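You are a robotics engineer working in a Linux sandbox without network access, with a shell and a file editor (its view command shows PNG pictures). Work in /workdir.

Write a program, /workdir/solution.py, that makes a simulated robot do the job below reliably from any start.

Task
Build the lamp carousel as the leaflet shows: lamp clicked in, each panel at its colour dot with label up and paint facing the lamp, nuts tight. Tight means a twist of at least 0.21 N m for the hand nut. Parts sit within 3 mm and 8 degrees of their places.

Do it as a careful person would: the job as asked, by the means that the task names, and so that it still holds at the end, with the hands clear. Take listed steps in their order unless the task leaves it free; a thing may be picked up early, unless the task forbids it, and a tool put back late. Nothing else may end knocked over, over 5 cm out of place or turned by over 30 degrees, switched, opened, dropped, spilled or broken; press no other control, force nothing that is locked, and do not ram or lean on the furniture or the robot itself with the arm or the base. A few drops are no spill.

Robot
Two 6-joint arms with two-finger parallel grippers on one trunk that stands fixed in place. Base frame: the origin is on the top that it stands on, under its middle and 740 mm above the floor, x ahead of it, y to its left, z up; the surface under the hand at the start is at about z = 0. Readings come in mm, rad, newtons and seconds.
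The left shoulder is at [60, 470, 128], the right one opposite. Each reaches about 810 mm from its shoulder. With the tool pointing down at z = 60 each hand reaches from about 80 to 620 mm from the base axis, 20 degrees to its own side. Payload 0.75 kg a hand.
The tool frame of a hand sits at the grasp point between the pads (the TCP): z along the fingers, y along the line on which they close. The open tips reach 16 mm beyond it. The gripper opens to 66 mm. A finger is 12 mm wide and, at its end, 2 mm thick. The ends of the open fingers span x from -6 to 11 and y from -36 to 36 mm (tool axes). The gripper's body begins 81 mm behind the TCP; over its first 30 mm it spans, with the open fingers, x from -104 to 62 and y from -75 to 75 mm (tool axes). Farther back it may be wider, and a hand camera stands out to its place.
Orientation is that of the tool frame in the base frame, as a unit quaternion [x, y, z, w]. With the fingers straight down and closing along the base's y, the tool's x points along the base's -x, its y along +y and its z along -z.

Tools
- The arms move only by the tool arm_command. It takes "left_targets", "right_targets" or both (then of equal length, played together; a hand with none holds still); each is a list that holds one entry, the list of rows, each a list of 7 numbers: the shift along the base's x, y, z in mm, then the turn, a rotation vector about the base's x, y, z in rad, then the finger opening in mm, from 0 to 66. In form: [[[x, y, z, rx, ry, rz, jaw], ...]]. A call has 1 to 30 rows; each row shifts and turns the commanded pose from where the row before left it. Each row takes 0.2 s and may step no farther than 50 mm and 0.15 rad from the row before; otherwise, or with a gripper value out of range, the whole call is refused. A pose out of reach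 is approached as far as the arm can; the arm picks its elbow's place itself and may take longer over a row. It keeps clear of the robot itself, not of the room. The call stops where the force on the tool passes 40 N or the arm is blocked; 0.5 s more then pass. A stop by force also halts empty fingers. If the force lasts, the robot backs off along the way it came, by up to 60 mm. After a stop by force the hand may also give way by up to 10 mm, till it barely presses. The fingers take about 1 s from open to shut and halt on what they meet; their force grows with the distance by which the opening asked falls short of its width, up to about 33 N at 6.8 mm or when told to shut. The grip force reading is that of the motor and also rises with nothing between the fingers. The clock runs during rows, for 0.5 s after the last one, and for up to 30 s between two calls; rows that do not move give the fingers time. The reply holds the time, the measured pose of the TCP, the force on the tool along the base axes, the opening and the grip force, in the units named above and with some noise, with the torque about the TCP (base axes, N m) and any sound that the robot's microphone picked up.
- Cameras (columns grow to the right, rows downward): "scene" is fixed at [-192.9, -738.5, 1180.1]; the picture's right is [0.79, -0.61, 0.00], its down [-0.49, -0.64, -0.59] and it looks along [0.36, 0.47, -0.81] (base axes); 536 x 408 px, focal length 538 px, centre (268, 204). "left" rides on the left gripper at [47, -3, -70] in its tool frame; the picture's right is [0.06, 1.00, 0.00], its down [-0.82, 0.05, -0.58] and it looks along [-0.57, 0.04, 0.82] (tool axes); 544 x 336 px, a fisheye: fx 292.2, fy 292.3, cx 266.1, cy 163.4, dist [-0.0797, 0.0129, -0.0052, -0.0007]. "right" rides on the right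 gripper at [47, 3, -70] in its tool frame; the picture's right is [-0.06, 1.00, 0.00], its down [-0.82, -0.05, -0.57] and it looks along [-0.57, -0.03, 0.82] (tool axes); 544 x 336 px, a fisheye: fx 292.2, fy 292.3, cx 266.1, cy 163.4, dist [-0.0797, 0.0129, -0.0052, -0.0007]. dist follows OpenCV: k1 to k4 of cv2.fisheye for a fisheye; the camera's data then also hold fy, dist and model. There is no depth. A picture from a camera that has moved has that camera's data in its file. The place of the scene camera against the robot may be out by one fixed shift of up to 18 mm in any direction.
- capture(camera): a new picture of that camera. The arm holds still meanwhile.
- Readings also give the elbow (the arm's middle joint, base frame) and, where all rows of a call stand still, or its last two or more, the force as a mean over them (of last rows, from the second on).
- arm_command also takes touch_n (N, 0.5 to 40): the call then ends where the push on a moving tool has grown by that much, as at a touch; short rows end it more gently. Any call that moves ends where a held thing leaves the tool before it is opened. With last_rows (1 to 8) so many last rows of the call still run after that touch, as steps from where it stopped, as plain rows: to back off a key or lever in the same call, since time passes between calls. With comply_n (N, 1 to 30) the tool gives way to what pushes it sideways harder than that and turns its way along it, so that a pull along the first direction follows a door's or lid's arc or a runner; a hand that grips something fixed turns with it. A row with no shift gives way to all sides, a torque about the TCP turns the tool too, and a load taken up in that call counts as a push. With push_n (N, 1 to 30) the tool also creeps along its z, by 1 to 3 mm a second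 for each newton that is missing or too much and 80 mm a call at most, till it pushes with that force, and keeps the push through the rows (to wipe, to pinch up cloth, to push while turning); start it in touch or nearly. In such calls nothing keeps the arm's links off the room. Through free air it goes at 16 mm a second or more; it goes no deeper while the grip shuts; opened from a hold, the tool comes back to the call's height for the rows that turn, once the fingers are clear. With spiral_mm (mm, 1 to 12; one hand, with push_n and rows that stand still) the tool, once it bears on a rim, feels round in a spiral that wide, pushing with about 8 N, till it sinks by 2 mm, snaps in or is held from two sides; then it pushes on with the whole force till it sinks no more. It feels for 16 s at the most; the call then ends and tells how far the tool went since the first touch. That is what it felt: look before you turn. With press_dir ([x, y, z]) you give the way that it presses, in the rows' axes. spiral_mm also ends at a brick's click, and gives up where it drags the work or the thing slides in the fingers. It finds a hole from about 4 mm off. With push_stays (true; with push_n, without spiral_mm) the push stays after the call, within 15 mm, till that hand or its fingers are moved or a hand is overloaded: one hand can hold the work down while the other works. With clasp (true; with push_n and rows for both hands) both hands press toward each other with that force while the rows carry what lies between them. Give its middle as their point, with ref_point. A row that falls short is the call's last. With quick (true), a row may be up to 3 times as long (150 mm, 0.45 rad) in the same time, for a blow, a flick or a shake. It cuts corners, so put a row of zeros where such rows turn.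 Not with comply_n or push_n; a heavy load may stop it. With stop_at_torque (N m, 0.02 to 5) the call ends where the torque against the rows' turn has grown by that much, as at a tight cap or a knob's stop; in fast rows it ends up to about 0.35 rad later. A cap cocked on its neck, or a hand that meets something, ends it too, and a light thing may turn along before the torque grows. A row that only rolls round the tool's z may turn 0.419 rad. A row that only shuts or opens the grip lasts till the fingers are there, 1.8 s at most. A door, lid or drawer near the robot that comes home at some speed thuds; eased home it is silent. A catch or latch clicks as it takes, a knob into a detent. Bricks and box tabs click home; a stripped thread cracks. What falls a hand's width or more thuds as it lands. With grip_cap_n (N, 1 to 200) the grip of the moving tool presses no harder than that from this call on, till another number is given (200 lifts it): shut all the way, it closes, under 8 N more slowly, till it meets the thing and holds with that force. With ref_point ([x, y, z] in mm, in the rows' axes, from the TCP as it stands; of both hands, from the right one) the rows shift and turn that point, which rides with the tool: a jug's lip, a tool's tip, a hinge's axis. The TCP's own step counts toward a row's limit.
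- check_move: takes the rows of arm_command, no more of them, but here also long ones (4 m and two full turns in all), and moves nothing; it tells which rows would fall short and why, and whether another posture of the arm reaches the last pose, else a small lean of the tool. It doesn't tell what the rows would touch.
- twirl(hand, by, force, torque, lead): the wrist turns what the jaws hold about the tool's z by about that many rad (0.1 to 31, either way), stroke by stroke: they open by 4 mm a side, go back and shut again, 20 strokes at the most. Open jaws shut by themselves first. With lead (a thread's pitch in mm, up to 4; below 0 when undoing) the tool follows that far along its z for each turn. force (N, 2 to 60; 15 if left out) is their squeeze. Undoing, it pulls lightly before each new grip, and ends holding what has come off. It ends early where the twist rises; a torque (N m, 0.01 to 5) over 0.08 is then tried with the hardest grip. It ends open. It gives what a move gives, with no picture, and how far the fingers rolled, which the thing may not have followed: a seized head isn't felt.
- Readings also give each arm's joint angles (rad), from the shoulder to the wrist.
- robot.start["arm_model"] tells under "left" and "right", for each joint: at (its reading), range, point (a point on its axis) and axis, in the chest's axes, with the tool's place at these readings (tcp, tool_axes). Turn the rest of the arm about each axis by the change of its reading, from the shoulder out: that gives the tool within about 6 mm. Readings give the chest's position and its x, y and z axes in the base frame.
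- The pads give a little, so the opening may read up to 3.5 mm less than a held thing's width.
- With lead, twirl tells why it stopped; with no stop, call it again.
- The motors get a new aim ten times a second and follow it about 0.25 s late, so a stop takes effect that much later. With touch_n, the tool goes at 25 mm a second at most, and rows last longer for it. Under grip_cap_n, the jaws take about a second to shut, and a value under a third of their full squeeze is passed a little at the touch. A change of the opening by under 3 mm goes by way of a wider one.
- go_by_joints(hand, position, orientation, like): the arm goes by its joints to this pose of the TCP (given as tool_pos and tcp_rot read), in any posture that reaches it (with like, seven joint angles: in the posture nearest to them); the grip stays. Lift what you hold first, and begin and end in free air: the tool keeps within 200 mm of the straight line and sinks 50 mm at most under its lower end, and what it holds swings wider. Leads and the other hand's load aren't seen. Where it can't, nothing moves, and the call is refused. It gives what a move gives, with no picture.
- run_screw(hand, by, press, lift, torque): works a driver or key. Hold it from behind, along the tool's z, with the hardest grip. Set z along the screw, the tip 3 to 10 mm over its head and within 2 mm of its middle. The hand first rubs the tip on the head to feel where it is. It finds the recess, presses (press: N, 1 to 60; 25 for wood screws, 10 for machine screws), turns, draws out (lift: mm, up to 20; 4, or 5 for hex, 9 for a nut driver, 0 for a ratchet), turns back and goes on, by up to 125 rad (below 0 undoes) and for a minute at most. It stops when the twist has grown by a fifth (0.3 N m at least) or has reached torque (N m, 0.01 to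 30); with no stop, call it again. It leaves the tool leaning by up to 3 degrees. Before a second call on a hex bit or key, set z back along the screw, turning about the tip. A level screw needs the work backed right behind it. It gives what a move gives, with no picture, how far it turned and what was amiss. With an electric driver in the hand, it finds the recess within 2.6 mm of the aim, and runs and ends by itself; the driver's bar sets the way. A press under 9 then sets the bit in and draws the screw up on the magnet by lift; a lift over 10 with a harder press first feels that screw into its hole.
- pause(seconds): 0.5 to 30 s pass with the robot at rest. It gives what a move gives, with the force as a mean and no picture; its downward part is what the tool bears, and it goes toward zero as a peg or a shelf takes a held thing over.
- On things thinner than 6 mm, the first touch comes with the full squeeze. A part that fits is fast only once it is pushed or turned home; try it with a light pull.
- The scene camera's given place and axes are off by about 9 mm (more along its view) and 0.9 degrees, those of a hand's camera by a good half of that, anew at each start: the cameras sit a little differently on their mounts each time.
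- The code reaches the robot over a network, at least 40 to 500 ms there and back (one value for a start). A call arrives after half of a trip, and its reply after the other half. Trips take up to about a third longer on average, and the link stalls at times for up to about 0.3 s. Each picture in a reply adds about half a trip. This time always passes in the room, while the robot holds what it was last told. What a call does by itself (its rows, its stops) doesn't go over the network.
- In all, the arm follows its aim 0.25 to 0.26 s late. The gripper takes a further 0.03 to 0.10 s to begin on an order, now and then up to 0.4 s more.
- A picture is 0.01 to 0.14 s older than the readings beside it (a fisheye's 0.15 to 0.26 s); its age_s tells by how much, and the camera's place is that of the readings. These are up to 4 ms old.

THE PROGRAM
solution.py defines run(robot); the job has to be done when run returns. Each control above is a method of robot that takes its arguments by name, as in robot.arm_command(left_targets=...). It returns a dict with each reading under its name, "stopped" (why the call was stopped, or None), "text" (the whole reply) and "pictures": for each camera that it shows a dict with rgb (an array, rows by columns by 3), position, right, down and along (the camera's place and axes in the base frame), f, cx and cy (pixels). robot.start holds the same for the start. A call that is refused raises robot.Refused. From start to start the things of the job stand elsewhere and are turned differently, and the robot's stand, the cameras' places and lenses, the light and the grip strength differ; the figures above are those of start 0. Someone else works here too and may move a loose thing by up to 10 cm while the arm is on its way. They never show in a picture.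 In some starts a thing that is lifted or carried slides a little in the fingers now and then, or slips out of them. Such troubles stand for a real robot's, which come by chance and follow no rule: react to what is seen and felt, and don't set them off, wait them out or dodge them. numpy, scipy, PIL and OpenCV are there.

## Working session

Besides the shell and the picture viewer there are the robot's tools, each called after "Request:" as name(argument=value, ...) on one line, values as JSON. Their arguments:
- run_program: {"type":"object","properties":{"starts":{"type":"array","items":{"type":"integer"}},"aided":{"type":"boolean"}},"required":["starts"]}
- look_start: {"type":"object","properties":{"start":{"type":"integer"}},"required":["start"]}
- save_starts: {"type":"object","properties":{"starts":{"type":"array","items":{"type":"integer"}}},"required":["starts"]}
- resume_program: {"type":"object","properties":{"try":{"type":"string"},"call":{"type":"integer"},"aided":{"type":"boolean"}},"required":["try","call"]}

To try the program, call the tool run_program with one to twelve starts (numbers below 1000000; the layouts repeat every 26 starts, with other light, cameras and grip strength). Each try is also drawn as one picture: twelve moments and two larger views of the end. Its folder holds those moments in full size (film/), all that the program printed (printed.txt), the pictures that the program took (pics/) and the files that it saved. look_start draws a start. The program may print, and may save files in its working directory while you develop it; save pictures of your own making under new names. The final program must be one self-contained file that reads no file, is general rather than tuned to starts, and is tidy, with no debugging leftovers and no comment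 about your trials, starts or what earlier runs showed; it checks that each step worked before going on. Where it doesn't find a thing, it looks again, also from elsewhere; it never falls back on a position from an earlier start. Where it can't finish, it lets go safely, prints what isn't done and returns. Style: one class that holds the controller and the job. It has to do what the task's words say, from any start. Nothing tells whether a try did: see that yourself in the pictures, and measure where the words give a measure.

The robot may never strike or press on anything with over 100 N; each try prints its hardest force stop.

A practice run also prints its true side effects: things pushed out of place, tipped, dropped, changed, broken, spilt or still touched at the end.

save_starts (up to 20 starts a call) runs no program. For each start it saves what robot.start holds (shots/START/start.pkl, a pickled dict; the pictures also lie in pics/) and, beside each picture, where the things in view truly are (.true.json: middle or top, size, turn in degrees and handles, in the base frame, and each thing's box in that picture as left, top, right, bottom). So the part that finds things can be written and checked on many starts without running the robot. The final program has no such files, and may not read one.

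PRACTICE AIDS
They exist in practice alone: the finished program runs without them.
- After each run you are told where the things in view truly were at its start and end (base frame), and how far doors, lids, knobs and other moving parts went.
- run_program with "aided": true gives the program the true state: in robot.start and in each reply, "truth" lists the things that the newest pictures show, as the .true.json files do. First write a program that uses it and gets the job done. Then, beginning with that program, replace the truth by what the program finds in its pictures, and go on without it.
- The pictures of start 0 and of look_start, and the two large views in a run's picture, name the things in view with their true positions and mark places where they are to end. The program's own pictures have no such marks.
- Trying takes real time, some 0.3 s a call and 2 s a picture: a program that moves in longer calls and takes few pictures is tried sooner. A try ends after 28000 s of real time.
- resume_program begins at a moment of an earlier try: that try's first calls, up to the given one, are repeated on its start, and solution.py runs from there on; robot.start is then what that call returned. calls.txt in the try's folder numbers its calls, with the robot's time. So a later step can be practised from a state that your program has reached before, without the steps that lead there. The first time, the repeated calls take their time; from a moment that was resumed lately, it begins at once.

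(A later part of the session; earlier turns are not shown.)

```bash
cd /workdir; cat src/d_*.py
```

```text
class Builder:
    """Keeps track of the arms and the parts, moves the arms, and does the job."""

    def __init__(self, robot):
        self.robot, self.rng = robot, np.random.default_rng(0)
        self.cov, self.things, self.arms = np.zeros((0, 0)), [], {}
        self.walls, self.base, self.stand, self.move, self.reply = UNSEEN_WALLS, None, None, None, robot.start
        self.clicked, self.idling, self.to_do = False, [], list(STEPS)
        for side in SHOULDER:
            tool = self.tool_reading(robot.start, side)
            joints = solve_joints(side, tool)[0]
            arm = self.arms[side] = Record(
                kind="hand", name=side, index=self.new_states(ARM_SIGMA), errors=np.zeros(24), joints=joints, command=tool,
                in_step=False, lag=np.zeros(6), opening=robot.start[side + "_width"], jaw=66.0, held=None, mat=MAT,
                mount=inverse(tool) @ self.camera_reading(robot.start["pictures"][side]))
            arm.camera = Record(kind="camera", parent=arm, local=arm.mount, index=self.new_states(MOUNT_SIGMA))
        self.left, self.right = self.arms.values()

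    # ------------------------------------------------------------ what is believed

    def new_states(self, sigma):
        count = len(self.cov)
        self.cov = np.pad(self.cov, (0, len(sigma)))
        self.cov[count:, count:] = np.diag(np.square(sigma))
        return slice(count, len(self.cov))

    def add(self, kind, local, sigma, parent=None, name=None):
        thing = Record(kind=kind, name=name or kind, parent=parent, local=local, index=self.new_states(sigma))
        self.things.append(thing)
        return thing

    def assume(self, thing, parent, local, sigma):
        """Forgets what was known of a thing's pose and gives it a new one."""
        thing.parent, thing.local = parent, local
        self.cov[thing.index] = self.cov[:, thing.index] = 0
        self.loosen(thing, spread(*sigma))

    def loosen(self, thing, doubt):
        self.cov[thing.index, thing.index] += doubt

    def attach(self, thing, parent):
        """Lets a thing ride with another one from now on."""
        frame, slopes = self.frame(thing), self.relative_slopes(thing, parent)
        thing.parent, thing.local = parent, inverse(self.frame(parent)) @ frame
        self.cov[thing.index] = slopes @ self.cov
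        self.cov[:, thing.index] = self.cov @ slopes.T

    def frame(self, thing):
        if thing is None:
            return np.eye(4)
        if thing.kind == "hand":
            return chain(thing.name, thing.joints, thing.errors)[-1]
        return self.frame(thing.parent) @ thing.local

    def relative(self, thing, other):
        return inverse(self.frame(other)) @ self.frame(thing)

    def slopes(self, thing):
        """How each error in the filter twists a thing, in the robot's base frame."""
        if thing is None:
            return np.zeros((6, len(self.cov)))
        if thing.kind == "hand":
            frames, out = chain(thing.name, thing.joints, thing.errors), self.slopes(None)
            out[:, thing.index] = np.hstack([adjoint(frames[0]), joint_twists(frames), adjoint(frames[2])[:, :3],
                                             adjoint(frames[3])[:, :3], adjoint(frames[7])])
            return out
        out = self.slopes(thing.parent)
        out[:, thing.index] += adjoint(self.frame(thing))
        return out

    def relative_slopes(self, thing, other):
        return adjoint(inverse(self.frame(thing))) @ (self.slopes(thing) - self.slopes(other))

    def doubt(self, thing, other):
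        """The covariance of a thing's pose against another's, in the thing's axes."""
        slopes = self.relative_slopes(thing, other)
        out = slopes @ self.cov @ slopes.T
        return (out + out.T) / 2 + np.diag(np.repeat([0.1, 0.001], 3) ** 2)

    def correct(self, thing, other, twist, news):
        """Takes in a finding, with information news, that has moved a thing by this twist against another."""
        prior, goal = self.doubt(thing, other), self.relative(thing, other) @ from_twist(twist)
        gain = np.linalg.solve(prior, self.relative_slopes(thing, other) @ self.cov).T
        for share in (1, 0.7):
            change = gain @ to_twist(inverse(self.relative(thing, other)) @ goal) * share
            for arm in self.arms.values():
                arm.errors = arm.errors + change[arm.index]
            for each in self.things + [self.left.camera, self.right.camera]:
                each.local = each.local @ from_twist(change[each.index])
            if length(twist[3:]) < 0.01:
                break
        self.cov -= gain @ (prior - np.linalg.inv(np.linalg.inv(prior) + news)) @ gain.T
        self.cov = (self.cov + self.cov.T) / 2

    def constrain(self, thing, other, twist, slopes, sigma):
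        """Takes in that these measures of a thing's twist against another should come out as those of the twist given."""
        weighted = np.atleast_2d(slopes) / np.reshape(sigma, (-1, 1))
        news = weighted.T @ weighted
        self.correct(thing, other, np.linalg.solve(np.linalg.inv(self.doubt(thing, other)) + news, news @ twist), news)

    def solids(self, skip=(), cameras=False):
        """Everything that takes up room, in the base frame; for cameras, everything that hides something."""
        out = [] if cameras else ROBOT_SOLIDS + self.walls
        for thing in self.things:
            if not any(thing is each for each in skip):
                out += placed(self.frame(thing), SOLIDS[thing.kind])
        for arm in self.arms.values():
            if not any(arm is each for each in skip):
                frames = chain(arm.name, arm.joints, arm.errors)
                out += placed(frames[7], hand_solids(arm.opening) + finger_solids(arm.opening)) + placed(frames[3], [drum(48, -40, 340)])
        return out

    # ------------------------------------------------------------ seeing

    @staticmethod
    def camera_reading(picture):
        axes = np.array([picture["right"], picture["down"], picture["along"]]).T
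        return pose(Rotation.from_matrix(axes).as_matrix(), picture["position"])

    def snap(self, arm):
        """A picture from a hand's camera, with the fingers masked."""
        picture = self.robot.capture(camera=arm.name)["pictures"][arm.name]
        arm.joints = solve_joints(arm.name, self.camera_reading(picture) @ inverse(arm.mount))[0]
        return self.prepare(arm, picture)

    def prepare(self, arm, picture):
        arm.mat = mat_colour(picture["rgb"], arm.mat)
        shot = develop(picture, arm.mat)
        shot.arm, shot.joints = arm, [each.joints for each in self.arms.values()]
        if arm.held is None and arm.opening > 15:
            self.see(shot, arm, 0.6)
        shot.free &= ~self.finger_mask(shot, arm.opening)
        if arm.opening > 60:
            arm.window = Record(lens=picture, free=shot.free)
        return shot

    def finger_mask(self, shot, opening):
        mask, back = np.zeros(shot.free.shape, np.uint8), inverse(shot.arm.camera.local)
        for side in (-1, 1):
            corners = np.array([(-28, 7.2, -55), (-11.3, 2.5, -9.5), (-2, 0, 16), (7.8, 0, 16), (7.8, 1.9, 16), (13.4, 14.1, -12), (17.5, 23.3, -33)])
            outline = project(shot.lens, apply(back, (corners + opening / 2 * Y) * (1, side, 1)))
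            border = shot.lens["cx"] + side * 400
            cv2.fillPoly(mask, [np.round(np.vstack([outline, (border, outline[-1, 1] - 28), (border, 500)])).astype(np.int32)], 1)
        return cv2.dilate(mask, np.ones((9, 9), np.uint8)) > 0

    def visible_edges(self, thing, camera, others):
        """The edges of a thing that a camera at this pose would have in its line of sight."""
        frame = self.frame(thing)
        eye = apply(inverse(frame), camera[:3, 3])
        edges = EDGES[thing.kind](eye)
        own = hidden(eye, edges[:, :3], SOLIDS[thing.kind], -2.2)
        return edges[~(own | hidden(camera[:3, 3], apply(frame, edges[:, :3]), others, 0.8))]

    def match(self, shot, thing, slack=0):
        """The best match of a thing's edges in a picture, or None if too little of it is in view."""
        camera = shot.arm.camera
        frame, prior = self.relative(thing, camera), self.doubt(thing, camera) + slack
        if thing.kind == "hand":
            edges = finger_edges(thing.opening)
        else:
            edges = self.visible_edges(thing, self.frame(camera), self.solids((thing, shot.arm), cameras=True))
        edges = edges[in_view(shot, project(shot.lens, apply(frame, edges[:, :3])))]
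        if len(edges) < 12:
            return None
        tries = [fine_match(shot, edges, frame, prior, twist, (3, 2, 2)) for twist in rough_matches(shot, edges, frame, prior, self.rng)]
        best = max(tries, key=lambda found: found.score)
        best.edges = edges
        return best

    def see(self, shot, thing, least=0.5, slack=None):
        """Corrects the filter by a thing in a picture, allowing for the slack if it fits much better so.

        Tells whether it was found, or None if too little of it is in view.
        """
        found = self.match(shot, thing)
        if found is None:
            return None
        if slack is not None and (found.share < 0.7 or found.surprise > 14):
            wider = self.match(shot, thing, slack)
            if wider.share > least + 0.05 and wider.surprise < 16 and wider.score > found.score + 7:
                self.loosen(thing, slack)
                found = wider
        if found.share < least or found.surprise > 30:
            return False if len(found.edges) > 25 else None
        self.correct(thing, shot.arm.camera, found.twist, found.news)
        return True

    # ------------------------------------------------------------ moving

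    @staticmethod
    def tool_reading(reply, side):
        return pose(Rotation.from_quat(reply[side + "_tcp_rot"]).as_matrix(), reply[side + "_tool_pos"])

    def read(self, reply):
        self.reply = reply
        self.clicked |= any(sound in str(reply.get("heard")) for sound in ("snap", "click"))
        for arm in self.arms.values():
            arm.opening = reply[arm.name + "_width"]
            self.set_joints(arm, solve_joints(arm.name, self.tool_reading(reply, arm.name))[0])

    def set_joints(self, arm, joints):
        """The farther an arm has moved, the less is known of its remaining error."""
        travel, arm.joints = length((joints - arm.joints) * (1.5, 1.5, 1, 1, 1, 0.4)), joints
        if travel > 0.004:
            keep, drift = np.exp(-0.02 - travel / 0.6), slice(arm.index.start + DRIFT.start, arm.index.stop)
            arm.errors[DRIFT] *= keep
            self.cov[drift] *= keep
            self.cov[:, drift] *= keep
            self.cov[drift, drift] += np.diag(ARM_SIGMA[DRIFT] ** 2) * (1 - keep ** 2)

    def send(self, arm, commands, free=True, **options):
        """Commands a hand through these poses. In free air the outcome teaches how the joints lag."""
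        rows = []
        for command in commands:
            last = rows[-1] if rows else arm.command
            twist = to_twist(inverse(last) @ within_reach(arm.name, command))
            count = 1 + int(max(length(twist[:3]) / 48, length(twist[3:]) / 0.145))
            rows += [last @ from_twist(twist * (k + 1) / count) for k in range(count)]
        for first in range(0, len(rows), 30):
            path = np.concatenate([[arm.command], rows[first:first + 30]])
            turns = Rotation.from_matrix(path[1:, :3, :3] @ np.swapaxes(path[:-1, :3, :3], 1, 2)).as_rotvec().round(7)
            steps = np.c_[np.diff(path[:, :3, 3], axis=0), turns, np.full(len(turns), arm.jaw)]
            before, arm.command = arm.joints, path[-1]
            self.read(self.robot.arm_command(**{arm.name + "_targets": [steps.tolist()]}, **options))
            if self.reply["stopped"] or any("out of reach" in key for key in self.reply):
                self.lose_command(arm)
                raise RuntimeError(f"the {arm.name} arm stopped: {self.reply['stopped'] or 'out of reach'}")
            self.learn_lag(arm, before, solve_joints(arm.name, path)[0], turns.any(), free)

    def learn_lag(self, arm, joints, aims, turned, free):
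        """Each joint trails its aim by its sag and its friction; what that doesn't explain is kept for the next short move."""
        sag, friction = trailing(arm.name, aims)
        arm.lag = arm.lag * (0 if turned else 0.83)
        for rest, width in zip(aims[1:] - sag[1:] - arm.lag, friction[1:]):
            joints = np.clip(joints, rest - width, rest + width)
        arm.lag += 0.6 * free * (joints - arm.joints)

    def lose_command(self, arm):
        """After a stop the robot's command is the pose that it measured then, which is only roughly known."""
        arm.command, arm.in_step = chain(arm.name, arm.joints + 0.5 * trailing(arm.name, arm.joints)[0])[-1], False

    def regain_command(self, arm):
        """Gives the robot its command as a whole pose, so that it is known again. The hand has to be in free air."""
        try:
            self.read(self.robot.go_by_joints(hand=arm.name, position=arm.command[:3, 3].tolist(),
                                              orientation=Rotation.from_matrix(arm.command[:3, :3]).as_quat().tolist()))
        except self.robot.Refused:
            return
        arm.in_step = not self.reply["stopped"]

    def slide(self, arm, way, point=(0, 0, 0), pace=12.0, free=True):
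        """Shifts a point of the tool frame along a straight line."""
        count = max(2, int(np.ceil(length(way) / pace)))
        self.trace(arm, np.outer(np.arange(1, count + 1) / count, way), point, free)

    def trace(self, arm, offsets, point, free):
        """Leads a point of the tool frame through these offsets, without turning, making up for the joints' friction."""
        command, joints, commands = arm.command, arm.joints, []
        for target in apply(self.frame(arm), point) + offsets:
            frames = chain(arm.name, joints, arm.errors)
            place, twists = apply(frames[-1], point), joint_twists(frames)
            effect = twists[:3] + np.cross(twists[3:].T, place).T
            step, (sag, friction) = target - place, trailing(arm.name, joints)
            for _ in range(2):
                command = pose(place=step) @ command
                aims = solve_joints(arm.name, pose(place=np.vstack([np.zeros(3), 0.01 * np.eye(3)])) @ command)[0]
                rest, slope = aims[0] - sag - 0.83 * arm.lag - joints, (aims[1:] - aims[0]).T / 0.01
                step = np.zeros(3)
                for _ in range(60):
                    lead = rest + slope @ step
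                    change = lead - np.clip(lead, -friction, friction)
                    miss = target - place - effect @ change
                    if miss @ miss < 0.1 ** 2:
                        break
                    step = np.clip(step + 0.7 * miss, -20, 20)
            command, joints = pose(place=step) @ command, joints + change
            commands.append(command)
        self.send(arm, commands + [command], free)

    def push(self, arm, way, pace=3.0):
        """Shifts only the command, so that the arm presses with about a newton for each mm that it can't follow."""
        count = max(1, int(np.ceil(length(way) / pace)))
        self.send(arm, [pose(place=way * (k + 1) / count) @ arm.command for k in range(count)], free=False)

    def settle(self, arm, goal, point=(0, 0, 0), within=0.5, tries=5):
        """Brings a point of the tool frame to a place. The height counts less."""
        for _ in range(tries):
            miss = goal - apply(self.frame(arm), point)
            if length(miss * (1, 1, 0.3)) < within:
                break
            self.slide(arm, miss, point)

    def set_jaw(self, arm, jaw, force=200):
        arm.jaw = float(np.clip(jaw, 0, 66))
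        self.send(arm, [arm.command], free=False, grip_cap_n=force)

    def joints_for(self, arm, tools):
        """The joint readings at which the hand truly has these poses, and how far from its limits the arm is then."""
        guess = tools
        for _ in range(3):
            joints = solve_joints(arm.name, guess)[0]
            guess = tools @ inverse(chain(arm.name, joints, arm.errors)[-1]) @ chain(arm.name, joints)[-1]
        joints, stretch = solve_joints(arm.name, guess)
        return joints, np.minimum(stretch - 4, 100 * np.minimum(joints - JOINT_LOW, JOINT_HIGH - joints).min(-1))

    def room(self, arm, joints, solids, opening=None, load=None):
        """The least gap between a hand, with its forearm and the balls that it carries, and the solids."""
        opening = arm.opening if opening is None else opening
        own = np.vstack([finger_balls(opening), balls(hand_solids(opening))] + ([] if load is None else [load]))
        frames = chain(arm.name, joints, arm.errors)
        centres = np.concatenate([apply(frames[7], own[:, :3]), apply(frames[3], np.outer((150, 200, 250, 300), Z))], -2)
        return clearance(centres, np.r_[own[:, 3], [45] * 4], solids)

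    def travel(self, arm, tool, optional=False):
        """Takes a hand to a pose through free air, around whatever is in the way. Tells whether there was a way."""
        if not arm.in_step and self.room(arm, arm.joints, self.solids((arm, arm.held))) > 15:
            self.regain_command(arm)
        goal, margin = self.joints_for(arm, tool)
        path = self.route(arm, arm.joints, goal) if margin > -3 else None
        if path is None:
            if optional:
                return False
            raise RuntimeError(f"the {arm.name} arm has no free way")
        steps = []
        for a, b in zip(path, path[1:]):
            fine = np.linspace(a, b, 60)
            tools = chain(arm.name, fine)[-1]
            turns = Rotation.from_matrix(tools[1:, :3, :3] @ np.swapaxes(tools[:-1, :3, :3], 1, 2)).magnitude()
            effort = np.r_[0, np.cumsum(np.maximum(length(np.diff(tools[:, :3, 3], axis=0)) / 30, turns / 0.1))] + np.arange(60) * 1e-6
            count = int(effort[-1]) + 3
            done = np.cumsum(np.minimum(1, (np.minimum(np.arange(count), np.arange(count)[::-1]) + 1) / 2.5))
            leg = np.interp(done / done[-1] * effort[-1], effort, np.linspace(0, 1, 60))[:, None] * (b - a) + a
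            sag, friction = trailing(arm.name, leg)
            steps.append(leg + sag + friction * np.clip((b - a) / 0.004, -1, 1))
        self.send(arm, chain(arm.name, np.vstack(steps + [steps[-1][-1:]]))[-1])
        return True

    def route(self, arm, start, goal):
        """A chain of free straight legs in joint space, found by growing a tree of legs from each end."""
        solids = self.solids((arm, arm.held))
        load = balls(placed(arm.held.local, SOLIDS[arm.held.kind])) if arm.held else None
        ends, weights = np.array([start, goal]), np.array([550, 500, 400, 250, 250, 90])
        end_tools, end_room = chain(arm.name, ends, arm.errors)[-1], self.room(arm, ends, solids, load=load)

        def free_share(a, b):
            """How much of a leg keeps the margin, which is narrower near the ends."""
            shares = np.linspace(0, 1, int(length((a - b) * weights) / 9) + 3)[1:]
            for part in np.array_split(shares, 1 + len(shares) // 16):
                joints = a + part[:, None] * (b - a)
                tools = chain(arm.name, joints, arm.errors)[-1]
                away = length((tools[:, None, :3, 3] - end_tools[:, :3, 3]) * (1, 1, 0.15))
                need = np.minimum(margin, (end_room - 1.5 + margin / 130 * away).min(1))
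                clear = (self.room(arm, joints, solids, load=load) > need) & (tools[:, 2, 2] < -0.3)
                if not clear.all():
                    return max(part[clear.argmin()] - 2 * shares[0], 0)
            return 1

        def grow(tree, target):
            path = min(tree, key=lambda each: length((each[-1] - target) * weights))
            share = free_share(path[-1], target)
            if share > 0:
                path = path + [path[-1] + share * (target - path[-1])]
                tree.append(path)
            return path, share

        def shortened(path):
            for k in range(len(path) - 2, 0, -1):
                if free_share(path[k - 1], path[k + 1]) == 1:
                    del path[k]
            return path

        for margin, count in ((22, 80), (12, 160), (6, 400)):
            if free_share(start, goal) == 1:
                return ends
            trees = [[start]], [[goal]]
            for k, target in enumerate(self.waypoints(arm, ends, count)):
                path = grow(trees[k % 2], target)[0]
                rest, share = grow(trees[1 - k % 2], path[-1])
                if share == 1:
                    path = shortened(shortened(path + rest[-2::-1]))
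                    return path[::-1] if k % 2 else path
        return None

    def waypoints(self, arm, ends, count):
        """Postures to try on the way: above and behind each of the two ends in turn, then random ones."""
        lifts = [shift(0, 0, up) @ chain(arm.name, ends)[-1] @ shift(0, 0, -back) for up, back in ((30, 0), (70, 0), (120, 0), (0, 60), (170, 0))]
        share, size = np.clip(self.rng.uniform(-0.7, 1.7, (count, 1)), 0, 1), self.rng.uniform(0.2, 1, (count, 1))
        tools = chain(arm.name, ends[0] + share * (ends[1] - ends[0]))[-1]
        inward = unit((SHOULDER[arm.name] - tools[:, :3, 3]) * (1, 1, 0))
        offsets = size * (self.rng.normal(size=(count, 3)) * 70 + 190 * Z + inward * self.rng.uniform(-40, 200, (count, 1)))
        joints = solve_joints(arm.name, np.vstack([*lifts, pose(place=offsets) @ tools]))[0]
        joints[-count:] += size * self.rng.normal(size=(count, 6)) * (0, 0, 0, 0.2, 0.25, 0.3)
        return np.clip(joints, np.maximum(JOINT_LOW, (-9, -9, 0.55, -9, -9, -9)), JOINT_HIGH)
```

```bash
cd /workdir; cat src/e_*.py
```

```text
    # ------------------------------------------------------------ choosing grips and views

    def other(self, arm):
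        return self.right if arm is self.left else self.left

    def merit(self, arm, tools, rise, opening, solids):
        """How comfortable each tool pose is, also when raised or drawn back; below zero it is of no use."""
        flat = tools.reshape(-1, 4, 4)
        joints, margin = self.joints_for(arm, np.array([flat, shift(0, 0, rise) @ flat, flat @ shift(0, 0, -35)]))
        margin, out = margin.min(0), np.full(len(flat), -1.0)
        good = np.flatnonzero((margin > 0) & (flat[:, 2, 2] < -0.4))
        if len(good):
            room = self.room(arm, joints[0, good], solids, opening)
            out[good] = np.where(room < 1.5, -1, np.minimum(margin[good] / 30, 1) ** 0.5 * np.clip(room / 12, 0, 1) ** 0.7
                                 * (1 - 0.03 * joints[0, good, 5] ** 2) * (1 - 0.1 * joints[0, good, 3] ** 2))
        return out.reshape(tools.shape[:-2])

    def station_merit(self, arm, thing, frame, rise, options):
        """The merit of each grip, for each turn of a part that sits at this pose."""
        hold = HOLDS[thing.kind]
        solids = self.solids((thing, self.left, self.right))
        return self.merit(arm, frame @ hold.turns[:, None] @ options, rise + 8, min(hold.opening, hold.width + 10), solids)

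    def plan(self, thing, seat, stops=(), least=0.25):
        """The next move that brings a part to a seat, by way of one of the stops if need be: merit, arm, grip and seat."""
        hold = HOLDS[thing.kind]
        lean = np.arccos(np.clip(-hold.grips[:, 2, 2], -1, 1))
        upright = np.cos(lean) ** 2 * np.where(hold.grips[:, 2, 0] > 0.01, 0.9, 1)

        def merits(place):
            return [self.station_merit(arm, thing, self.frame(place.parent) @ place.local, place.gates[0], hold.grips)
                    * np.exp(-(lean / place.lean) ** 2) for arm in self.arms.values()]

        def hop(start, end, place):
            moves = []
            for arm, here, there in zip(self.arms.values(), start, end):
                merit = np.maximum(here.max(0), 0) * np.maximum(there.max(0), 0) * upright
                best = merit.argmax()
                moves.append(Record(merit=merit[best], arm=arm, grip=hold.turns[here[:, best].argmax()] @ hold.grips[best], seat=place))
            return max(moves, key=lambda move: move.merit)

        start, end = merits(seat_on(None, self.frame(thing), thing.seat.gates[0] + 10)), merits(seat)
        moves = [hop(start, end, seat)]
        for stop in stops if moves[0].merit < least else ():
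            middle = merits(stop)
            moves.append(hop(start, middle, stop))
            moves[-1].merit = 0.6 * min(moves[-1].merit, hop(middle, end, seat).merit)
        return max(moves, key=lambda move: move.merit)

    def expected_news(self, arm, thing, camera, solids):
        """What a picture from this camera pose would tell about a thing."""
        edges, frame = self.visible_edges(thing, camera, solids), inverse(camera) @ self.frame(thing)
        edges = edges[in_view(arm.window, project(arm.window.lens, apply(frame, edges[:, :3])))]
        if len(edges) < 15:
            return np.zeros((6, 6))
        _, normals, slope = edge_geometry(arm.window, edges, frame)
        return edge_news(slope, normals, np.full(len(edges), 0.5), np.zeros(len(edges)))[0]

    def viewpoints(self, arm, point, solids, near=140, far=280):
        """Tool poses in free air from which the camera has a point in view, the nearest first."""
        yaw, lean, off, aside, distance = self.rng.uniform((-np.pi, -0.2, 0.25, -0.2, near), (np.pi, 1.1, 0.65, 0.2, far), (500, 5)).T
        target = arm.camera.local[:3, 3] + distance[:, None] * unit(np.c_[-np.sin(off), aside, np.cos(off)])
        tools = pose(place=point) @ pointing(yaw, lean) @ pose(place=-target)
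        joints, margin = self.joints_for(arm, tools)
        good = np.flatnonzero((margin > 8) & (abs(joints[:, 5]) < 2.2) & (abs(joints[:, 3]) < 1.6))
        good = good[self.room(arm, joints[good], solids, 66) > 24] if len(good) else good
        return tools[good[np.argsort(distance[good])]]

    def watch(self, arm, thing, anchor, room_for=()):
        """Takes a hand to where its camera tells most about the foot of a thing against another one."""
        frame, prior = self.frame(thing), self.doubt(thing, anchor) + np.diag(np.repeat([1, 0.01], 3) ** 2)
        tools = self.viewpoints(arm, frame[:3, 3], self.solids((arm,)) + list(room_for))
        tools = tools[np.unique((np.linspace(0, 1, 24, endpoint=False) ** 1.5 * len(tools)).astype(int))[:len(tools)]]
        hiding = [self.solids((arm, each), cameras=True) for each in (thing, anchor)]
        carry, costs = adjoint(self.relative(anchor, thing)), []
        for tool in tools:
            own, frames = (self.expected_news(arm, each, tool @ arm.camera.local, solids) for each, solids in zip((thing, anchor), hiding))
            vague = np.diag(np.repeat([3, 0.02], 3) ** -2.0)
            noise = np.linalg.inv(own + 1e-4 * vague) + carry @ np.linalg.inv(frames + vague) @ carry.T
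            left = prior - prior @ np.linalg.solve(prior + noise, prior)
            costs.append(np.diag(left) @ (1, 1, 0.3, 900, 900, 900 * (len(HOLDS[thing.kind].turns) < 24)))
        for tool in tools[np.argsort(costs)[:4]]:
            if self.travel(arm, tool, optional=True):
                return True
        return False

    def park(self, arm):
        """Takes a hand back towards its own shoulder, high above the work."""
        side = np.sign(SHOULDER[arm.name][1])
        tool = shift(250, side * 370, 290) @ pointing(-side * 0.5, 0)
        if length(self.frame(arm)[:3, 3] - tool[:3, 3]) > 20:
            self.travel(arm, tool)

    # ------------------------------------------------------------ taking and putting

    def servo(self, arm, goal, point, look, near, turn_within):
        """Moves and looks until a hand is near the pose that goal() gives, best of all at one point of its tool frame."""
        for step in range(5):
            tool = goal()
            miss = length((apply(tool, point) - apply(self.frame(arm), point)) * (1, 1, 0.4))
            if miss > 20 or step < 3 and length(to_twist(inverse(self.frame(arm)) @ tool)[3:]) > turn_within:
                self.travel(arm, tool)
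            elif step and miss < near:
                return
            self.settle(arm, apply(tool, point), point, near / 2, 2)
            look()

    def locate(self, arm, thing):
        """Finds a thing in a new picture. It may have been shifted a little, or what it stands in may have."""
        shot = self.snap(arm)
        if thing.parent is None:
            found = self.see(shot, thing, 0.5, SHIFTED)
        else:
            under, found = self.see(shot, thing.parent, 0.45, SHIFTED), self.see(shot, thing, 0.45)
            if not under and found is False:
                self.loosen(thing.parent, SHIFTED)
                found = self.see(shot, thing, 0.6)
            found = found or under
        if not found:
            raise RuntimeError(f"the {thing.name} isn't where it was")

    def approach(self, arm, thing, grip):
        """Brings the open fingers round a thing."""
        self.set_jaw(arm, HOLDS[thing.kind].opening)
        self.servo(arm, lambda: self.frame(thing) @ grip @ shift(0, 0, -HOVER), PINCH, lambda: self.locate(arm, thing), 8, 1.5 * DEG)
        for back, within in ((22, 3), (7, 2), (0, 0.8)):
            self.settle(arm, apply(self.frame(thing) @ grip, PINCH - back * Z), PINCH, within, 4)

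    def shut_on(self, arm, thing, force):
        self.set_jaw(arm, 0, force)
        if not self.feels(arm, thing):
            raise RuntimeError(f"the fingers missed the {thing.name}")

    def take(self, arm, thing, grip):
        self.approach(arm, thing, grip)
        self.shut_on(arm, thing, HOLDS[thing.kind].force)
        self.grasped(arm, thing)
        self.settle(arm, apply(self.frame(arm), PINCH) + (thing.seat.gates[0] + 12) * Z, PINCH, 2, 2)
        self.check_load(arm, self.snap(arm))

    @staticmethod
    def feels(arm, thing):
        width = HOLDS[thing.kind].width
        return max(width - 5, 0.8) < arm.opening < width + 3

    def grasped(self, arm, thing):
        """The fingers have centred a part between them, and turned it to lie along their pads."""
        arm.held = thing
        self.attach(thing, arm)
        pinch, across = apply(inverse(thing.local), PINCH), thing.local[1, :3]
        middle = pinch * (0, thing.kind == "panel", 1) + 85 * unit(pinch * (1, 1, 0)) * (thing.kind == "ring")
        self.loosen(thing, self.play(arm, 0.6, 1.5, 0.012, 0.03) + (thing.kind == "nut") * spread(1, 1, 1, 0, 0, 0.1))
        axes = [Z] + [np.cross(Z, unit(middle * (1, 1, 0)) if thing.kind == "ring" else X)] * (thing.kind in ("panel", "ring"))
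        slopes = np.array([np.r_[across, np.cross(middle, across)]] + [np.r_[0, 0, 0, np.cross(axis, across)] for axis in axes])
        miss = np.array([apply(thing.local, middle)[1]] + [axis @ across for axis in axes])
        self.constrain(thing, arm, np.linalg.lstsq(slopes, -miss, rcond=None)[0], slopes, [0.3] + [0.012] * len(axes))

    @staticmethod
    def play(arm, along, across, pitch, roll):
        """Doubt about a held part: shifts along and across the pads, and turns within them and against them."""
        about = adjoint(inverse(arm.held.local) @ pose(place=PINCH))
        return about @ spread(along, across, along, roll, pitch, roll) @ about.T

    def check_load(self, arm, shot):
        """Finds the part that a hand holds in a picture; it may have slid."""
        self.loosen(arm.held, self.play(arm, 0.15, 0.1, 0.002, 0.001))
        return self.see(shot, arm.held, 0.45, self.play(arm, 3, 0.7, 0.05, 0.01))

    def look_over(self, arm, seat, lookers):
        """Finds a held part and what it is to go on in new pictures."""
        for looker in lookers:
            shot = self.snap(looker)
            if seat.parent is not None and self.see(shot, seat.parent, 0.45, SHIFTED) is False:
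                raise RuntimeError(f"the {seat.parent.name} isn't where it was")
            if seat.parent is not None and arm.held.kind == "nut":
                self.see(shot, *self.named("ring"))
            self.check_load(arm, shot)

    def put(self, arm, seat):
        """Lets the part in a hand down into a seat while the other hand watches. Returns its pose there."""
        thing, helper = arm.held, self.other(arm)
        merit = self.station_merit(arm, thing, self.frame(seat.parent) @ seat.local, seat.gates[0], inverse(thing.local)[None])
        local = seat.local @ HOLDS[thing.kind].turns[merit.argmax()]

        def goal(height):
            return self.frame(seat.parent) @ shift(0, 0, height) @ local @ inverse(thing.local)

        def aim(gate, views):
            for view in range(views):
                if view == 0 or np.linalg.eigvalsh(self.doubt(thing, seat.parent)[:2, :2])[-1] > 0.5 ** 2:
                    self.watch(helper, thing, seat.parent, placed(goal(0), SWEEP if thing.kind == "nut" else hand_solids(arm.opening)))
                    self.look_over(arm, seat, [helper])
            self.servo(arm, lambda: goal(gate + 5), thing.local[:3, 3], lambda: self.look_over(arm, seat, (arm, helper)), 2.5, DEG)

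        self.travel(arm, goal(seat.gates[0] + 13))
        self.look_over(arm, seat, [arm])
        if seat.parent is None:
            self.lower(arm, local, seat, 12, 0)
            return local
        for gate, end in zip(seat.gates, [height + 8 for height in seat.gates[1:]] + [0]):
            for attempt, feeler in enumerate(FEELERS):
                aim(gate, 2 if attempt == 0 else int(attempt % 3 == 2))
                aimed = local @ shift(*feeler, 0)
                self.settle(arm, apply(self.frame(seat.parent) @ aimed, (gate + 3) * Z), thing.local[:3, 3], 0.45)
                passed = self.lower(arm, aimed, seat, gate, end)
                if self.bites(arm) if thing.kind == "nut" else passed and (end or self.is_down(arm, aimed, seat)):
                    break
                self.loosen(thing, self.play(arm, 0.7, 0.2, 0.01, 0.003))
                self.slide(arm, (gate + 6 - self.height_over(thing, seat)) * Z, thing.local[:3, 3], free=False)
            else:
                raise RuntimeError(f"the {thing.name} doesn't go in")
        return local

    def height_over(self, thing, seat):
        return (inverse(seat.local) @ self.relative(thing, seat.parent))[2, 3]

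    def lower(self, arm, local, seat, gate, end):
        """Lets a part down past a gate, in steps so short that it only leans where it catches. Tells whether it got down."""
        thing = arm.held
        for height in [level for level in (gate - 3, gate - 8, gate - 17, gate - 45, gate - 85) if level > end + 2] + [end]:
            lever = 0.7 * (gate - height) * Z
            point = apply(thing.local, lever)
            for _ in range(2):
                self.slide(arm, apply(self.frame(seat.parent) @ local, lever + height * Z) - apply(self.frame(arm), point), point, 6, False)
                self.note("lower", height, to_twist(inverse(local) @ self.relative(thing, seat.parent)) * np.repeat([1, 1 / DEG], 3), self.reply[arm.name + "_contact_force"])
                if self.height_over(thing, seat) < height + (5 if height == gate - 3 else 3):
                    break
            else:
                return False
        return True

    def is_down(self, arm, local, seat):
        """Looks whether a part has truly gone down, and not just slid up in the fingers, and helps it on."""
        for _ in range(3):
            self.loosen(arm.held, self.play(arm, 0.7, 0.2, 0.005, 0.003))
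            self.look_over(arm, seat, (arm, self.other(arm)))
            self.note("down?", to_twist(inverse(local) @ self.relative(arm.held, seat.parent)) * np.repeat([1, 1 / DEG], 3))
            if self.height_over(arm.held, seat) < 3:
                return True
            if not self.lower(arm, local, seat, 0, 0):
                break
        return False

    def release(self, arm, seat, local):
        thing = arm.held
        self.set_jaw(arm, min(HOLDS[thing.kind].opening, HOLDS[thing.kind].width + 10))
        arm.held, thing.seat = None, seat
        self.assume(thing, seat.parent, local, (0.6, 0.6, 0.6, 0.01, 0.02, 0.015) if seat.parent else (2, 2, 0.02, 1e-4, 1e-4, 0.2 if thing.kind == "nut" else 0.03))
        self.slide(arm, -35 * self.frame(arm)[:3, 2], PINCH)

    # ------------------------------------------------------------ screwing

    def roll(self, arm, angle, down=0.0):
        """Turns a hand about its own axis while it goes down by so much. Returns the twist that the wrist then gives."""
        shares = np.linspace(0, 1, 2 + int(abs(angle) / 0.144))[1:]
        self.send(arm, arm.command @ shift(0, 0, down * shares) @ spin(2, angle * shares), free=False)
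        self.note("roll", round(angle, 2), "T", self.reply[arm.name + "_torque"], "F", self.reply[arm.name + "_contact_force"], "w", arm.opening, "lag6", round(solve_joints(arm.name, arm.command)[0][5] - arm.joints[5], 3), "nut in tool", [apply(self.relative(each, arm), 11 * Z).round(1) for each in self.named("nut") if length(self.relative(each, arm)[:3, 3]) < 50])
        return -arm.command[:3, 2] @ self.reply[arm.name + "_torque"]

    def wrist_range(self, arm, limit):
        """The angles between which a hand that stands over the carousel can roll freely."""
        angles, now = np.linspace(-limit - 0.2, limit + 0.2, 25), arm.joints[5]
        room = self.room(arm, arm.joints + np.outer(angles - now, np.eye(6)[5]), self.solids((arm, *self.family(self.base))))
        ends = angles[(room < 8) | (abs(angles) > limit + 0.1)]
        return max(ends[ends < now], default=now - 0.2) + 0.2, min(ends[ends > now], default=now + 0.2) - 0.2

    def bites(self, arm):
        """Gives a nut that rests on its rod a first turn, and tries with a light pull whether the thread holds it."""
        arm.held.turned = min(2.6, self.wrist_range(arm, 2.75)[1] - arm.joints[5])
        self.roll(arm, arm.held.turned, 2.5)
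        pressing, height = arm.command, self.frame(arm)[2, 3]
        self.slide(arm, 5 * Z, PINCH, free=False)
        self.note("PULL", round(self.frame(arm)[2, 3] - height, 1), self.reply[arm.name + "_contact_force"])
        if self.frame(arm)[2, 3] < height + 1.3:
            self.send(arm, [pressing @ shift(0, 0, -2.5)], free=False)
            return True
        self.roll(arm, -arm.held.turned)
        return False

    def regrip(self, arm, nut, wrist, force):
        """Lets go of a nut on its rod, turns the wrist back to an angle and grips the nut again."""
        self.set_jaw(arm, 38)
        self.roll(arm, wrist - arm.joints[5])
        self.loosen(nut, spread(0, 0, 0.2, 0, 0, 0.15))
        self.locate(arm, nut)
        for _ in range(2):
            miss = apply(self.frame(nut), (11.5 + 7 * length(self.frame(arm)[:2, 2])) * Z) - apply(self.frame(arm), SPINDLE)
            if length(miss * (1, 1, 0.8)) > 1.8:
                self.slide(arm, miss, SPINDLE)
        self.shut_on(arm, nut, force)

    def turn_nut(self, arm, nut, angle):
        twist = self.roll(arm, angle, LEAD * angle * (nut.turned < RUN_DOWN))
        nut.turned += angle
        nut.local = nut.local @ spin(2, -angle)
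        nut.local[2, 3] = THREAD_START - LEAD * min(nut.turned, RUN_DOWN)
        return twist

    def screw_down(self, arm, nut):
        """Runs a nut down with a light grip, then turns it on in short steps with the hardest one until it is tight."""
        self.park(self.other(arm))
        if length(self.relative(nut, arm)[:3, 3]) > 40:
            turns, grip = HOLDS["nut"].turns, self.move.grip
            self.approach(arm, nut, turns[self.station_merit(arm, nut, self.frame(nut), 10, grip[None]).argmax()] @ grip)
        low, high = self.wrist_range(arm, 2.15)
        if high - low < 1:
            raise RuntimeError("the hand has no room to turn the nut")
        while nut.turned < RUN_DOWN - 0.5:
            angle = min(high - low, RUN_DOWN - 0.3 - nut.turned)
            self.regrip(arm, nut, np.clip(-angle / 2, low, high - angle), 15)
            self.idling.append(self.turn_nut(arm, nut, angle))
        friction, twists = np.median(self.idling), [0]
        for _ in range(4):
            self.regrip(arm, nut, np.clip(-0.9, low, high - 1), 200)
            twists = [0]
            while arm.joints[5] < high and max(twists) < 1.6 * TIGHT and sum(np.array(twists) > 0.6 * TIGHT) < 6:
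                twists.append(self.turn_nut(arm, nut, 0.25) - friction)
            self.note("TWISTS", np.round(twists, 2), "friction", round(friction, 3), "grip", self.reply[arm.name + "_gripper_force"])
            if np.mean(np.sort(twists)[-2:]) > 1.1 * TIGHT:
                break
        self.set_jaw(arm, 38)
        self.slide(arm, -35 * self.frame(arm)[:3, 2], PINCH)
        if max(twists) < TIGHT:
            raise RuntimeError("the nut doesn't get tight")
        self.loosen(nut, spread(0, 0, 0.2, 0, 0, 0.2))
        self.locate(arm, nut)
        self.real(nut)
```

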